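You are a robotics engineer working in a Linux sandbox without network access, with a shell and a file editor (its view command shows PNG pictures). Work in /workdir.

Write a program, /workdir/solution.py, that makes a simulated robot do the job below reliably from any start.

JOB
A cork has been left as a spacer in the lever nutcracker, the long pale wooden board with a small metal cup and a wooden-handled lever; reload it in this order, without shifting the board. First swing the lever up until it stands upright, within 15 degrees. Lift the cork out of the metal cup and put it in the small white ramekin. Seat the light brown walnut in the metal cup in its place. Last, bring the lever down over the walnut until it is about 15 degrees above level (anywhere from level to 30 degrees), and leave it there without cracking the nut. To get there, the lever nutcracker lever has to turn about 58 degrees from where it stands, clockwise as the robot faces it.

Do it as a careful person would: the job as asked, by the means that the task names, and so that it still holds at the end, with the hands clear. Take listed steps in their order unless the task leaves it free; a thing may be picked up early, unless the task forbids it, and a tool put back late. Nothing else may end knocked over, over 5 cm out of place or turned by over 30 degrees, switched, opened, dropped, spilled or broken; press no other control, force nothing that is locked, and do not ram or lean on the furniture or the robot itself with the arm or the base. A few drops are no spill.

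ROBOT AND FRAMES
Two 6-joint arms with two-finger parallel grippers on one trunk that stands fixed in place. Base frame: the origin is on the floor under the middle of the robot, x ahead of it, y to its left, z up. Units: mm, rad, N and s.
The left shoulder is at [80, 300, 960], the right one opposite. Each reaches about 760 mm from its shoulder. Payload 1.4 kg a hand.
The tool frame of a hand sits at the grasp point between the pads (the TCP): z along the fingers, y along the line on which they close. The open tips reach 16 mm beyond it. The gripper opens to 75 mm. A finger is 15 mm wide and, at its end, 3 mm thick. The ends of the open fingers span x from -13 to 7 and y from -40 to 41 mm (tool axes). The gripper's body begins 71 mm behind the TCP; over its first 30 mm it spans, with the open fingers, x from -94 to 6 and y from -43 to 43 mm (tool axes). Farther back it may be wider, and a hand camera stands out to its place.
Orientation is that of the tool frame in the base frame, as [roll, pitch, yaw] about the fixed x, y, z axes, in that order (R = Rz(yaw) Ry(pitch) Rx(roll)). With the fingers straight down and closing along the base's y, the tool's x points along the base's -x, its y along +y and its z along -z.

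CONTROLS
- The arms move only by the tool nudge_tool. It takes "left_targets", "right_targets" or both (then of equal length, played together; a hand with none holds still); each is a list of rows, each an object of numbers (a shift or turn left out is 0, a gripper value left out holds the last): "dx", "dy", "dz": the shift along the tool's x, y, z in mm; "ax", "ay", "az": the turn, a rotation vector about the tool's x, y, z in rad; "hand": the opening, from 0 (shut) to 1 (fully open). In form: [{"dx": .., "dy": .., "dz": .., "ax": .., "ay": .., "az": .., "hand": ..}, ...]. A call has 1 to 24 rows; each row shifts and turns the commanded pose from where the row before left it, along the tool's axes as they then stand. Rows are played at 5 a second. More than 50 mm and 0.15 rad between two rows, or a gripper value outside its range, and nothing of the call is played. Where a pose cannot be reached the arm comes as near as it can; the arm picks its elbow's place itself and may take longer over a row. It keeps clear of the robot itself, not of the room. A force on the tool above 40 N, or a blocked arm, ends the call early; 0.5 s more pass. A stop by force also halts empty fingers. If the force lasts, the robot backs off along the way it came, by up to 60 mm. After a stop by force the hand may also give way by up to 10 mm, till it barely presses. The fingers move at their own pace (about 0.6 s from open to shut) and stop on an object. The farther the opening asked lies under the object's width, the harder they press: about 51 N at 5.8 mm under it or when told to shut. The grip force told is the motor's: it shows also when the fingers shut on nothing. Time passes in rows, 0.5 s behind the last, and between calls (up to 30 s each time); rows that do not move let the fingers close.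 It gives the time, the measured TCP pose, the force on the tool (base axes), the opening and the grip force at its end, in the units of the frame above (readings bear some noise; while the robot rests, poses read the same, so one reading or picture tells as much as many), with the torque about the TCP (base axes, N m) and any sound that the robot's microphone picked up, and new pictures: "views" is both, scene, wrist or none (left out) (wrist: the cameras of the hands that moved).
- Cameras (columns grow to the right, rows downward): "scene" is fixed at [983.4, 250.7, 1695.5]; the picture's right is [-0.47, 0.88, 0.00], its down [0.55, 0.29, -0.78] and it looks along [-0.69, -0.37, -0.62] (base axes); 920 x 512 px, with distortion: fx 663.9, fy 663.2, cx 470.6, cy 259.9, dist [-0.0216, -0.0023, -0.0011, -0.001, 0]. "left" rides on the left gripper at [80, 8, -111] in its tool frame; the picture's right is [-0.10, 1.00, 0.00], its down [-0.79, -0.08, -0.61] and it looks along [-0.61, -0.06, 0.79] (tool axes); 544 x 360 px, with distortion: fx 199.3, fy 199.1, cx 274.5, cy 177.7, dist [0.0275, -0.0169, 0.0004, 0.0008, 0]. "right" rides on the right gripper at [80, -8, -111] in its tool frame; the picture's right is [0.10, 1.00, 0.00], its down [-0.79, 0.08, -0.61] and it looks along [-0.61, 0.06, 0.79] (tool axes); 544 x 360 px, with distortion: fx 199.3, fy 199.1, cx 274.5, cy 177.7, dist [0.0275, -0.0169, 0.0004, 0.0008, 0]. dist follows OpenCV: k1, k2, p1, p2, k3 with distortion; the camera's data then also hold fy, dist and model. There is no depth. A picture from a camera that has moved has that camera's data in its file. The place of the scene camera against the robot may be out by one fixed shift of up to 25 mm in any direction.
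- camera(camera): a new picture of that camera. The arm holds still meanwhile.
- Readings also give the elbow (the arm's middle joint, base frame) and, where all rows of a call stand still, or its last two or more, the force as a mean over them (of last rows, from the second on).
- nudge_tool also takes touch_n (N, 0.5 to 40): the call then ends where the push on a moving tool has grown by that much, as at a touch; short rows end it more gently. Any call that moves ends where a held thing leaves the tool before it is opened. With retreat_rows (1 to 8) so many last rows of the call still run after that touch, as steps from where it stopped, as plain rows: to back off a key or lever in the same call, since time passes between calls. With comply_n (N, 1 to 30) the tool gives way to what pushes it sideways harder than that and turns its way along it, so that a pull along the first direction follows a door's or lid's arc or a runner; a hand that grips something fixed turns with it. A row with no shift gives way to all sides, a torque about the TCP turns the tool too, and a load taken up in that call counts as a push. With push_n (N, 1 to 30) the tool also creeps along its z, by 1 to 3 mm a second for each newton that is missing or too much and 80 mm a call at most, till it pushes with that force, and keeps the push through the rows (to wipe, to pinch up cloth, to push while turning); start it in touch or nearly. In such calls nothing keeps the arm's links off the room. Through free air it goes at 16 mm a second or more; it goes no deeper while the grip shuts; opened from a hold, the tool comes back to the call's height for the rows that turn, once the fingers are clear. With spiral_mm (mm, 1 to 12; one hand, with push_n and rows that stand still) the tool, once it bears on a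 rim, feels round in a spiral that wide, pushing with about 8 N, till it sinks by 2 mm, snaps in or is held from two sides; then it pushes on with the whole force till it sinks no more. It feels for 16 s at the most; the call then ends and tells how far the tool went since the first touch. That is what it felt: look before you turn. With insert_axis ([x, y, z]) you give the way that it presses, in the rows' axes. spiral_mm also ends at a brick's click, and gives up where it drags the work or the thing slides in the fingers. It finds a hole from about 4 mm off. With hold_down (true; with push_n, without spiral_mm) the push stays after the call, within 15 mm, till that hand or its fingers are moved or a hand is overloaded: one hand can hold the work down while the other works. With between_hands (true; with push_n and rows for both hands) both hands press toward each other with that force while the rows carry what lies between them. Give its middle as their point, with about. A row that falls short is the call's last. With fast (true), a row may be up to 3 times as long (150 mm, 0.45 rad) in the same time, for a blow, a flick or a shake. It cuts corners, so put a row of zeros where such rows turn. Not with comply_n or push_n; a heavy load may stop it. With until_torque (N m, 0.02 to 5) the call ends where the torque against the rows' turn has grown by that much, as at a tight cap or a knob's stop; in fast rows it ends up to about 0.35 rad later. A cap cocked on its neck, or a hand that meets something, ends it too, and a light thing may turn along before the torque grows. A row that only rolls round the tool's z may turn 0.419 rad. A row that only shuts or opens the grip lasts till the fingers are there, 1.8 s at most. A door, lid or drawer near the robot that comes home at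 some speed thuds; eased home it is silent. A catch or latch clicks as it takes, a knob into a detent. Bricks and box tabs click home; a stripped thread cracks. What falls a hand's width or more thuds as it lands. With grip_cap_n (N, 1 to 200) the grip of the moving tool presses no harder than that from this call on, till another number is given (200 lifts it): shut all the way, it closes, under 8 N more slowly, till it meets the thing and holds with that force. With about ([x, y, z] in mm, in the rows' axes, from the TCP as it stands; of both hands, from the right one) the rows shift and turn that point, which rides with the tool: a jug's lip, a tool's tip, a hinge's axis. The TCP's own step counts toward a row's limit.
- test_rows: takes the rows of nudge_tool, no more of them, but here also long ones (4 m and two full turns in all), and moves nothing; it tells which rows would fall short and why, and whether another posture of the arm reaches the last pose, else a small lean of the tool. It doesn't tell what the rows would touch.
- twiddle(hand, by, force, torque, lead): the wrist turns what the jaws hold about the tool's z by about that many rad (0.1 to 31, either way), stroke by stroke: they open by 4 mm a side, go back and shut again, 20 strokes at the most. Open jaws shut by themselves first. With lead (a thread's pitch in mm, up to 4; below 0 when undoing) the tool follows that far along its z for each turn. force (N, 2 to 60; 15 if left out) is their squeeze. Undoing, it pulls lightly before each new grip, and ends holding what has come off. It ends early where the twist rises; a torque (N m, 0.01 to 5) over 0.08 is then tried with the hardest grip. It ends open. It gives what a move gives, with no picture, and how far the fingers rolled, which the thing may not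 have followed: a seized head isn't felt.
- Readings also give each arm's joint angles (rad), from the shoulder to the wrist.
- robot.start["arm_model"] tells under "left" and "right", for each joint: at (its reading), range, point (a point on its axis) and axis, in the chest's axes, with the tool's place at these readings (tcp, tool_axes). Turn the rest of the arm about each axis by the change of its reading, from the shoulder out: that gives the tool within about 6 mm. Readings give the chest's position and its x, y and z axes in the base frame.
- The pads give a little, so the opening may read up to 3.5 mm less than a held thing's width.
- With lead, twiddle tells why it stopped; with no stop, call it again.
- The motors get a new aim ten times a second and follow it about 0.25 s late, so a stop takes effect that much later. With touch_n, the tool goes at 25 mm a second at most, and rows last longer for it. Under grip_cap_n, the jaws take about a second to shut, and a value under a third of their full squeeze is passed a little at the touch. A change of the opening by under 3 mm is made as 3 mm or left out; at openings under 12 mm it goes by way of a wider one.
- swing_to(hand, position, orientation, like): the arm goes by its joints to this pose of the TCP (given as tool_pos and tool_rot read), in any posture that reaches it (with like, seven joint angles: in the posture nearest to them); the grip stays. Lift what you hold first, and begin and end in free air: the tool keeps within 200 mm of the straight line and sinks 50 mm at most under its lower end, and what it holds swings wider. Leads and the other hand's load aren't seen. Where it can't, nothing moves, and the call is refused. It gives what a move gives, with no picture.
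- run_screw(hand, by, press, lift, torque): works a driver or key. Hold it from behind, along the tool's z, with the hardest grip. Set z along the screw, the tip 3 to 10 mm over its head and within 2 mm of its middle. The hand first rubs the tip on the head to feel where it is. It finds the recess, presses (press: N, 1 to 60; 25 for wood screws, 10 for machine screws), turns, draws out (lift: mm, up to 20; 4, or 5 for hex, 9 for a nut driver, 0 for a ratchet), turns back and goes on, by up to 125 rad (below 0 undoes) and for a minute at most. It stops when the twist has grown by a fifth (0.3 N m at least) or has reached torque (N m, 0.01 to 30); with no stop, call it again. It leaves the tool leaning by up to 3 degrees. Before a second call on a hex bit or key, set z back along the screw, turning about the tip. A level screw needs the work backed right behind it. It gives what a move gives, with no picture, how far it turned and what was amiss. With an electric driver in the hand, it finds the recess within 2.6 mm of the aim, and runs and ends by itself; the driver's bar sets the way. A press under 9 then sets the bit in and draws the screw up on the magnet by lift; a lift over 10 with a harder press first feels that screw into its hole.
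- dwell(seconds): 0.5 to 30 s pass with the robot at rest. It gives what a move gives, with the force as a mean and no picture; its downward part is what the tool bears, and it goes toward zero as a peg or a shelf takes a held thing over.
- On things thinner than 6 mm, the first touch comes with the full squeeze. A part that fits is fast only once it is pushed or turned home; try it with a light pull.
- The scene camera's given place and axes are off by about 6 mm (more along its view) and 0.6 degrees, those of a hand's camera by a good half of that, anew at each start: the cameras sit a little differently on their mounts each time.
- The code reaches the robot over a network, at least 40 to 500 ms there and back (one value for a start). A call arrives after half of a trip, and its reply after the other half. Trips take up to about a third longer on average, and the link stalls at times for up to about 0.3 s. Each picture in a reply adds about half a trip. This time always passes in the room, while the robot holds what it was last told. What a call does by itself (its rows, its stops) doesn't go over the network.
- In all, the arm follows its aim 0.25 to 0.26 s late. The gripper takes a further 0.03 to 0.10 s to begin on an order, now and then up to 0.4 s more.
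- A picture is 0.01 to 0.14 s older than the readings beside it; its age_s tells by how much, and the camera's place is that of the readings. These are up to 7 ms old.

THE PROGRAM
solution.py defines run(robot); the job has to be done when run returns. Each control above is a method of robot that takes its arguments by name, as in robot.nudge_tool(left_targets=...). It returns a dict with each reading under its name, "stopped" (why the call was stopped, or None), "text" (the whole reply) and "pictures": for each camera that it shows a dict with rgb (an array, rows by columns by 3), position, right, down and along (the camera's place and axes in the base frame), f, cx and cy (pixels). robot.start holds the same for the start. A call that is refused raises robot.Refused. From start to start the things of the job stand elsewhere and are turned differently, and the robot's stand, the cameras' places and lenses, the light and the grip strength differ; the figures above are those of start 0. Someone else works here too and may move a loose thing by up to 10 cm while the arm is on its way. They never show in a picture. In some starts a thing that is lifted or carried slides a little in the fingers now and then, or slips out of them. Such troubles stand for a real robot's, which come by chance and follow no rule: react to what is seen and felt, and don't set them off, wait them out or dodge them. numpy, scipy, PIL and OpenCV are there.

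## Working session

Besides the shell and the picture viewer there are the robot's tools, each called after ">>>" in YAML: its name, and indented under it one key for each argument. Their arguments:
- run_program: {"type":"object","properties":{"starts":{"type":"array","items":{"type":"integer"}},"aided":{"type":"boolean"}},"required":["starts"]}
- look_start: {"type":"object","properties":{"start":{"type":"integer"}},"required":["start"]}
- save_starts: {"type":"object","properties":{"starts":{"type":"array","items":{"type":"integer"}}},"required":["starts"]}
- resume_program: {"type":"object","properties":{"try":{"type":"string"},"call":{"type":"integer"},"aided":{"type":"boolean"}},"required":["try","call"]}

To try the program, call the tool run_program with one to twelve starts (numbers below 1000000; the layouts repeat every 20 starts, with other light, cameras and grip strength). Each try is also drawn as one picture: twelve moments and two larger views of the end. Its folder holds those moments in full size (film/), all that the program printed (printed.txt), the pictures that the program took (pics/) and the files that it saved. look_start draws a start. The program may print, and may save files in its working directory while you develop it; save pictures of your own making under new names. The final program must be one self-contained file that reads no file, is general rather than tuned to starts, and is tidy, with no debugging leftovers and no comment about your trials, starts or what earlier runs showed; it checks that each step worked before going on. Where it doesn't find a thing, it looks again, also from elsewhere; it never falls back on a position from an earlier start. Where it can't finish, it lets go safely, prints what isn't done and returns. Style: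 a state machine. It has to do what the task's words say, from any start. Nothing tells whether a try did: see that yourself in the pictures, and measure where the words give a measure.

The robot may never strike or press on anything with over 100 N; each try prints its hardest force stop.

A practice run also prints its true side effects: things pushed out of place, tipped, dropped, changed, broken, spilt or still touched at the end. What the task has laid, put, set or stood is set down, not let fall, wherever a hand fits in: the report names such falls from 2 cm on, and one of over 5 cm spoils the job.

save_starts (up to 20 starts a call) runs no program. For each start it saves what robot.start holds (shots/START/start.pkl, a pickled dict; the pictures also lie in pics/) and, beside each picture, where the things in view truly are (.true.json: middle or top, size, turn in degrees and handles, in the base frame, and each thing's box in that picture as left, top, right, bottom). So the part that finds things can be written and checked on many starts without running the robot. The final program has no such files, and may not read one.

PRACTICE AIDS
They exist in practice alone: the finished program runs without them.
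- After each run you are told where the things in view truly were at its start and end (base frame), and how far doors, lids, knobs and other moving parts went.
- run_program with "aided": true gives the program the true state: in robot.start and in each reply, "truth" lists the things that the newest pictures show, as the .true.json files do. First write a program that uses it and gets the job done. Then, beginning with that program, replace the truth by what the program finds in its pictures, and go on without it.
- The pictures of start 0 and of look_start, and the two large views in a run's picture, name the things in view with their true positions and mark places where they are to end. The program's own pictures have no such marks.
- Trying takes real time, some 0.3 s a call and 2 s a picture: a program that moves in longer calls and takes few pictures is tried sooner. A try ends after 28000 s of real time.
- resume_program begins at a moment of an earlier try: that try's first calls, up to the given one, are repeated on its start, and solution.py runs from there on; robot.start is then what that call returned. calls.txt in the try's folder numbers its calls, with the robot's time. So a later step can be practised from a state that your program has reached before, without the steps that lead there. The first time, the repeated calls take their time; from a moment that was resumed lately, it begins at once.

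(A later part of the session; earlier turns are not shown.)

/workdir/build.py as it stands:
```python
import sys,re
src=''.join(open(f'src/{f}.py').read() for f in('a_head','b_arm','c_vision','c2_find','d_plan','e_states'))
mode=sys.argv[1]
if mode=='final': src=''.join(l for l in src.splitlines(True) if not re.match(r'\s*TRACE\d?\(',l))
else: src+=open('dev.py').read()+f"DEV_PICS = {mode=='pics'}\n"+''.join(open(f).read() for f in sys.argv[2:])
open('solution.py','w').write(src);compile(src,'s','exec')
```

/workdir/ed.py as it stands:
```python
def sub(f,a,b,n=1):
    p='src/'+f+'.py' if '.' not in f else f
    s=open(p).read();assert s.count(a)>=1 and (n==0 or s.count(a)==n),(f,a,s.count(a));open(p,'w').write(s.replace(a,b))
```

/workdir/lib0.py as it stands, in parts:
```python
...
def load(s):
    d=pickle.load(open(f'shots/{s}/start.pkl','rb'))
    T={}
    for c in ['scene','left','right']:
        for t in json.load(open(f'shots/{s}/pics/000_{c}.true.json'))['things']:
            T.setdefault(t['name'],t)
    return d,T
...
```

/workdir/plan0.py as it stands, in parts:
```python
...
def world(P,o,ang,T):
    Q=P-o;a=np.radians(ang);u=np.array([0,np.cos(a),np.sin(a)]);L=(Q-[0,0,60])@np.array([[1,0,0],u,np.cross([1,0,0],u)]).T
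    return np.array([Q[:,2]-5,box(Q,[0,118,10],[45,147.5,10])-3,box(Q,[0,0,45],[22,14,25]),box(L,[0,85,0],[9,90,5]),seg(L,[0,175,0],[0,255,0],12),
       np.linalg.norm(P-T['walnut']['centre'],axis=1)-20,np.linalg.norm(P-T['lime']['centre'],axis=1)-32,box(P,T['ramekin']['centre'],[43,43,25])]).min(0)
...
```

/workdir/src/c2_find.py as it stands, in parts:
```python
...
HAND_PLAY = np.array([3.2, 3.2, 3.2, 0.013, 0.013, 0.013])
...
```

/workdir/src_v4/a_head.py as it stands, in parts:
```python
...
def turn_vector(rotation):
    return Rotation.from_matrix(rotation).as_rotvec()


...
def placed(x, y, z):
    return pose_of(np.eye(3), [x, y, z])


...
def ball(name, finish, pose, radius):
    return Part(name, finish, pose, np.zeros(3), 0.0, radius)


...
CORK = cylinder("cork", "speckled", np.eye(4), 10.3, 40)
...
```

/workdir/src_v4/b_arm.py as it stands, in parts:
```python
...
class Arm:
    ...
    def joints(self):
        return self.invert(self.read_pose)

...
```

View /workdir/runs/017_start221/film.png

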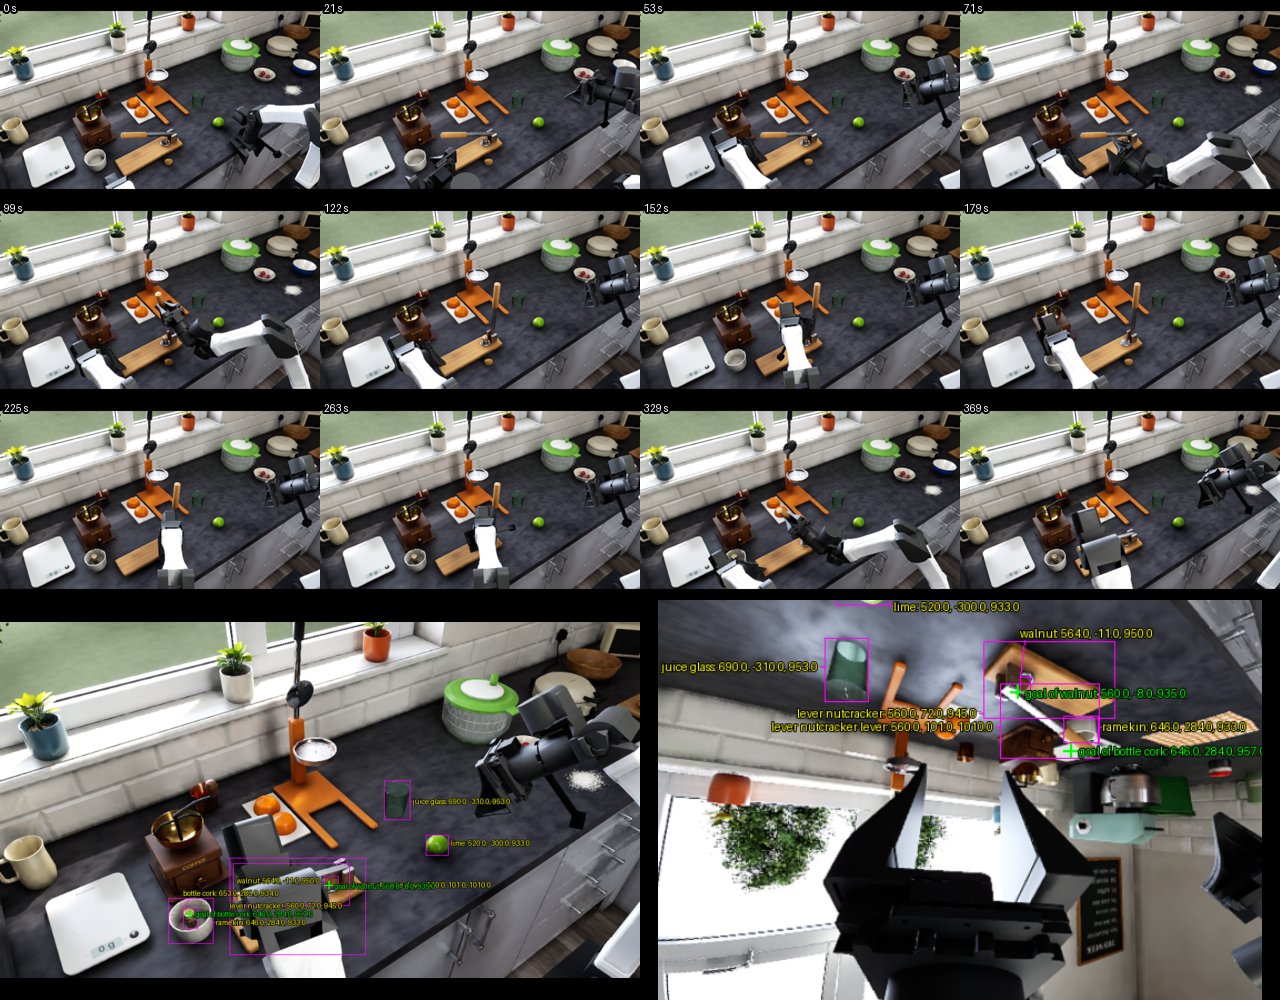

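```bash
cd /workdir && cat > t_rel.py <<'E'
import pickle,sys,re,numpy as np
np.set_printoptions(suppress=True,precision=1,linewidth=200,sign=' ',floatmode='fixed')
for p in sys.argv[1:]:
    J=[];f=open(p+'/joints.pkl','rb')
    while True:
        try:J.append(pickle.load(f))
        except EOFError:break
    t=int(re.findall(r'\[(\d+)\] released',open(p+'/log.txt').read())[-1])
    print(p)
    for n,tt,side,fn,cmd,q,wanted,pose,goal in J:
        if t-13<tt<t+3: print(n,f'{tt:.1f}',side[0],f'{fn:9s}','lead',(cmd-q)*1000,'q',q[1:5]*1000,pose[:3,3],'z',pose[:3,2]*10)
E
python t_rel.py runs/017_start200 runs/017_start221 runs/017_start284; ./lgs 284 | sed -n '/PUT/,$p' | tail -42 | head -30
```

```text
runs/017_start200
144 269.8 r settle    lead [-5.0 -7.5  6.3 -8.2  2.2 -4.9] q [ 480.1 1365.1  757.2 -165.7] [ 557.1 -205.5  978.7] z [ 5.0 -0.0 -8.7]
145 270.8 r settle    lead [ -4.1 -11.2   3.8  -1.8   8.0  -3.1] q [ 479.7 1369.9  760.7 -163.7] [ 555.4 -205.5  976.8] z [ 4.9 -0.0 -8.7]
146 272.4 r settle    lead [ -5.1 -15.1  -8.1  -4.7   8.6   0.3] q [ 480.0 1367.1  760.0 -163.3] [ 555.9 -204.4  977.7] z [ 5.0 -0.0 -8.7]
147 274.4 r straight  lead [-3.4 -1.2 -1.4  0.4  3.7 -0.3] q [ 480.9 1422.8  702.2 -166.4] [ 555.3 -203.7  963.6] z [ 5.0 -0.0 -8.7]
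148 275.4 r settle    lead [-7.7 -3.2 -6.7 -1.8  6.4 -1.0] q [ 481.7 1420.1  699.4 -161.1] [ 556.6 -203.5  964.2] z [ 5.0  0.0 -8.7]
149 276.4 r settle    lead [-6.1 -3.3  1.3  1.8  2.3 -3.5] q [ 479.8 1424.0  699.0 -162.9] [ 556.0 -205.5  963.8] z [ 5.0 -0.0 -8.7]
150 278.0 r set_down  lead [ -5.4  -0.4  15.3 -11.6   1.2  -3.4] q [ 479.3 1430.2  689.7 -161.7] [ 556.5 -205.5  962.7] z [ 5.0  0.0 -8.6]
152 281.1 r fingers   lead [-6.7 -0.8 16.5  3.8  3.3  1.0] q [ 479.7 1429.0  674.3 -163.9] [ 559.8 -204.1  964.8] z [ 5.2  0.0 -8.6]
154 284.5 r straight  lead [ -2.5  -2.2 -21.7  20.6   0.0   1.0] q [ 477.8 1373.8  755.4 -162.7] [ 555.3 -203.7  976.8] z [ 5.0  0.0 -8.7]
runs/017_start221
149 255.8 l straight  lead [-2.1 -6.3  8.6 -6.0  1.1  1.3] q [ 734.1  999.5  878.0  114.6] [555.2  -8.8 960.5] z [ 4.9 -0.9 -8.7]
150 256.6 l settle    lead [ -4.5 -10.9   9.0  -9.6  -0.2   0.8] q [  729.1  1007.8   875.5   116.9] [554.5  -7.8 960.5] z [ 4.9 -0.8 -8.7]
151 258.1 l settle    lead [ -3.5  -1.2 -16.8   4.1  -1.5  -2.2] q [  718.2  1020.1   858.4   116.9] [554.5 -10.0 964.1] z [ 5.0 -0.9 -8.6]
152 259.6 l settle    lead [ -0.2  16.8 -14.0   5.6  -3.3  -2.3] q [  720.9  1003.3   870.5   117.5] [555.7  -9.4 967.4] z [ 5.0 -0.9 -8.6]
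153 261.0 l settle    lead [ -2.0  19.2 -22.8  11.2  -2.9  -1.4] q [  725.4  1017.0   866.3   115.2] [553.3 -10.0 960.3] z [ 4.9 -0.9 -8.7]
154 261.9 l settle    lead [ -0.9  22.1 -30.3  15.3  -0.5  -2.3] q [  725.0  1015.6   867.9   114.7] [554.1  -8.5 960.8] z [ 4.9 -0.9 -8.7]
155 263.5 l set_down  lead [-1.8 19.1 -4.6 -3.9  1.2 -3.3] q [  726.0  1017.1   861.9   113.0] [555.1  -8.8 960.4] z [ 4.9 -0.9 -8.7]
157 265.9 l fingers   lead [-1.1 18.8 -1.2  8.6 -3.8 -0.9] q [  726.4  1013.7   849.4   117.9] [558.2 -10.1 963.2] z [ 5.1 -0.9 -8.6]
159 268.9 l straight  lead [ -0.9  14.3 -34.7  25.1  -2.2  -2.4] q [ 726.3  944.9  932.0  117.9] [553.8  -8.1 978.6] z [ 5.0 -0.9 -8.6]
160 269.8 l settle    lead [ -4.4  27.3 -30.8  22.7  -2.8  -5.5] q [ 732.6  906.3  959.5  115.5] [554.9  -8.2 986.2] z [ 5.0 -0.9 -8.6]
runs/017_start284
150 271.1 r straight  lead [-2.8 -4.2 10.7 -2.1  2.2 -1.9] q [ 712.7 1062.5  894.5 -235.9] [ 559.4 -106.7  960.3] z [ 5.0  0.0 -8.6]
151 272.6 r settle    lead [ -5.8 -15.7   7.4   8.3   7.6  -8.1] q [ 704.5 1076.4  882.0 -233.4] [ 559.8 -108.1  960.7] z [ 5.1  0.0 -8.6]
152 274.1 r settle    lead [-4.5 11.5 -5.3 16.1  1.5 -3.2] q [ 704.5 1076.3  884.6 -231.5] [ 559.4 -107.8  960.5] z [ 5.1  0.1 -8.6]
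153 275.1 r settle    lead [-3.3  6.0  6.5 11.6 -2.2  2.6] q [ 714.0 1061.3  897.0 -231.9] [ 559.9 -108.3  959.6] z [ 5.0  0.0 -8.7]
154 276.6 r settle    lead [ -2.8 -16.5   9.5  14.5  -1.8   4.5] q [ 709.3 1071.0  886.2 -234.0] [ 560.1 -108.0  959.8] z [ 5.1  0.0 -8.6]
155 277.5 r settle    lead [ -3.8 -14.0   5.3  26.1   2.8   5.5] q [ 705.9 1077.3  880.8 -233.5] [ 560.0 -108.2  959.8] z [ 5.1  0.0 -8.6]
156 279.1 r set_down  lead [-3.6 -9.1 17.3 14.5  3.7  5.0] q [ 700.5 1090.0  868.2 -234.4] [ 560.1 -108.4  959.4] z [ 5.1  0.1 -8.6]
158 281.9 r fingers   lead [-4.0 -5.6 16.5 31.9  6.7 10.8] q [ 697.1 1090.8  850.8 -237.5] [ 563.4 -107.0  962.8] z [ 5.3  0.1 -8.5]
160 285.2 r straight  lead [ -2.2   9.6 -15.2  16.1   6.0   1.9] q [ 705.8 1001.3  956.5 -239.6] [ 558.7 -108.2  979.5] z [ 5.1  0.0 -8.6]
[202] released left [ 2.2 -1.8  2.6] pinch [587.3 201.8 950.8] w 28.80 [-0.8, 1.2, 1.1] 
[216] board left 1.00 112 [ 0.6 -1.3  1.9] [ 0.2 -0.   0.1] lever 93.78
[216] match ramekin [576.3 205.3 932.5] 0.83
[216]   o24 pivot [ 560.8 -144.   968.9] lever 93.34 ramekin [576.6 205.5 932.2] walnut [ 429.9 -327.6  923.7]
[216] mouth 0.75 254.72 23.85
[216] ===== PICK
[216] pick walnut [-inf 15.6] [ 1.1 12.6] [-inf 15.4]
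[224] board right 0.95 75 [ 0.2 -1.8  3. ] [-0.3 -0.4  0.3] lever 93.75
[224] match walnut [ 428.4 -329.6  923.4] 0.90
[224]   o25 pivot [ 560.8 -144.   968.9] lever 93.34 ramekin [576.6 205.5 932.2] walnut [ 428.5 -329.9  923.3] cork [576.6 205.5 932.9]
[232] board right 0.90 69 [-1.  -0.2 -0.1] [ 0.1 -0.  -0.2] lever 93.82
[232] match walnut [ 427.6 -331.1  923.4] 0.90
[232]   o26 pivot [ 560.8 -144.   968.9] lever 93.34 ramekin [576.6 205.5 932.2] walnut [ 427.7 -331.3  923.3] cork [576.6 205.5 932.9]
[239] at right [-0.4  0.4 -0.3] pinch [ 427.3 -331.   924.1] w 52.50 [0.1, 0.1, 1.2] 
[243] gripped right [-0.1  0.2 -1.5] pinch [ 427.6 -331.2  922.9] w 34.40 [-1.9, 0.1, 0.7] 
[246] ===== PUT
[246] put 12.30 -6.02
[254] board right 0.94 59 [-1.6  2.8 -1.9] [-0.3 -0.  -0.4] lever 94.06
[254]   o29 pivot [ 560.8 -144.   968.9] lever 93.34 ramekin [576.6 205.5 932.2] cork [576.6 205.5 932.9]
[262] board right 1.00 56 [-0.1  1.7 -0.2] [-0.3  0.   0. ] lever 94.23
[262]   o30 pivot [ 560.8 -144.   968.9] lever 93.34 ramekin [576.6 205.5 932.2] cork [576.6 205.5 932.9]
[262] correction [ 1.3 -0.5  0.2] [-2.5  1.3  6.7] [ 0.3 -0.8 -0.5]
[280] down right [1.7 0.2 3.5] pinch [ 563.7 -106.3  953.4] w 34.20 [6.8, 3.5, 1.9] 
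[283] released right [4.9 1.6 6.9] pinch [ 567.1 -104.9  956.9] w 42.40 [1.9, 1.0, 0.1] 
[294] board right 0.86 62 [ 0.8 -1.1 -0.5] [0.1 0.1 0.3] lever 94.51
[294] match walnut [ 562.3 -109.1  948.5] 0.79
[294]   o33 pivot [ 560.8 -144.   968.9] lever 93.34 ramekin [576.6 205.5 932.2] cork [576.6 205.5 932.9] walnut [ 562.3 -109.2  948.4]
[294] ===== LOWER_LEVER
[294] hold [12.9 23.6  9.4] [-0.2  0.7  1.3  0.7 -0.5 -0.6]
[306] board left 0.97 98 [0.2 1.9 0.3] [-0.3  0.  -0.3] lever 93.28
```

```bash
cd /workdir && cat > tidy.py <<'E'
import ast,re,collections
src=open('solution.py').read()
for i,l in enumerate(src.split('\n'),1):
    if len(l)>120: print('LONG',i,len(l),l)
    if 'TRACE' in l or l.rstrip()!=l: print('ODD',i,l)
t=ast.parse(src)
loads=collections.Counter(n.id for n in ast.walk(t) if isinstance(n,ast.Name) and isinstance(n.ctx,ast.Load))
attrs=collections.Counter(n.attr for n in ast.walk(t) if isinstance(n,ast.Attribute) and isinstance(n.ctx,ast.Load))
for n in ast.walk(t):
    if isinstance(n,(ast.FunctionDef,ast.ClassDef)) and not loads[n.name] and not attrs[n.name] and not n.name.startswith('__'): print('unused def',n.name)
    if isinstance(n,ast.Attribute) and isinstance(n.ctx,ast.Store) and not attrs[n.attr]: print('unused attr',n.attr)
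    if isinstance(n,ast.Name) and isinstance(n.ctx,ast.Store) and not loads[n.id] and not attrs[n.id] and n.id!='_': print('unused name',n.id,n.lineno)
    if isinstance(n,ast.FunctionDef):
        used={m.id for m in ast.walk(n) if isinstance(m,ast.Name) and isinstance(m.ctx,ast.Load)}
        for a in n.args.args:
            if a.arg not in used and a.arg!='self': print('unused arg',n.name,a.arg)
        for m in ast.walk(n):
            if isinstance(m,ast.Name) and isinstance(m.ctx,ast.Store) and m.id not in used and m.id!='_': print('unused local',n.name,m.id)
print(len(src.split('\n')),'lines')
E
python build.py final && python tidy.py
```

```text
LONG 291 121         errors = np.hstack([poses[:, :3, 3] - modelled[:3, 3], 200 * turn_vector(modelled[:3, :3].T @ poses[:, :3, :3])])
LONG 863 121     return [ball("clutter", "", placed(*area.mean(0)), min(step * np.sqrt(len(area) / np.pi) + 3, 45)) for area in areas]
LONG 874 123     landmarks = [world.cracker, world.lever] + [body for part, body in world.things.items() if part not in (CORK, watched)]
1597 lines
```

```bash
cd /workdir && python - <<'E'
from ed import sub
sub('b_arm','''        errors = np.hstack([poses[:, :3, 3] - modelled[:3, 3], 200 * turn_vector(modelled[:3, :3].T @ poses[:, :3, :3])])
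''','''        turns = turn_vector(modelled[:3, :3].T @ poses[:, :3, :3])
        errors = np.hstack([poses[:, :3, 3] - modelled[:3, 3], 200 * turns])
''')
sub('c2_find','''    return [ball("clutter", "", placed(*area.mean(0)), min(step * np.sqrt(len(area) / np.pi) + 3, 45)) for area in areas]
''','''    return [ball("clutter", "", placed(*area.mean(0)), min(step * np.sqrt(len(area) / np.pi) + 3, 45))
            for area in areas]
''')
sub('c2_find','''    landmarks = [world.cracker, world.lever] + [body for part, body in world.things.items() if part not in (CORK, watched)]
''','''    landmarks = [world.cracker, world.lever]
    landmarks += [body for part, body in world.things.items() if part not in (CORK, watched)]
''')
sub('c2_find','''0.15, 0)


HAND_PLAY''','''0.15, 0)
HAND_PLAY''')
E
python build.py final && python tidy.py && python build.py dev
```

```text
1598 lines
```

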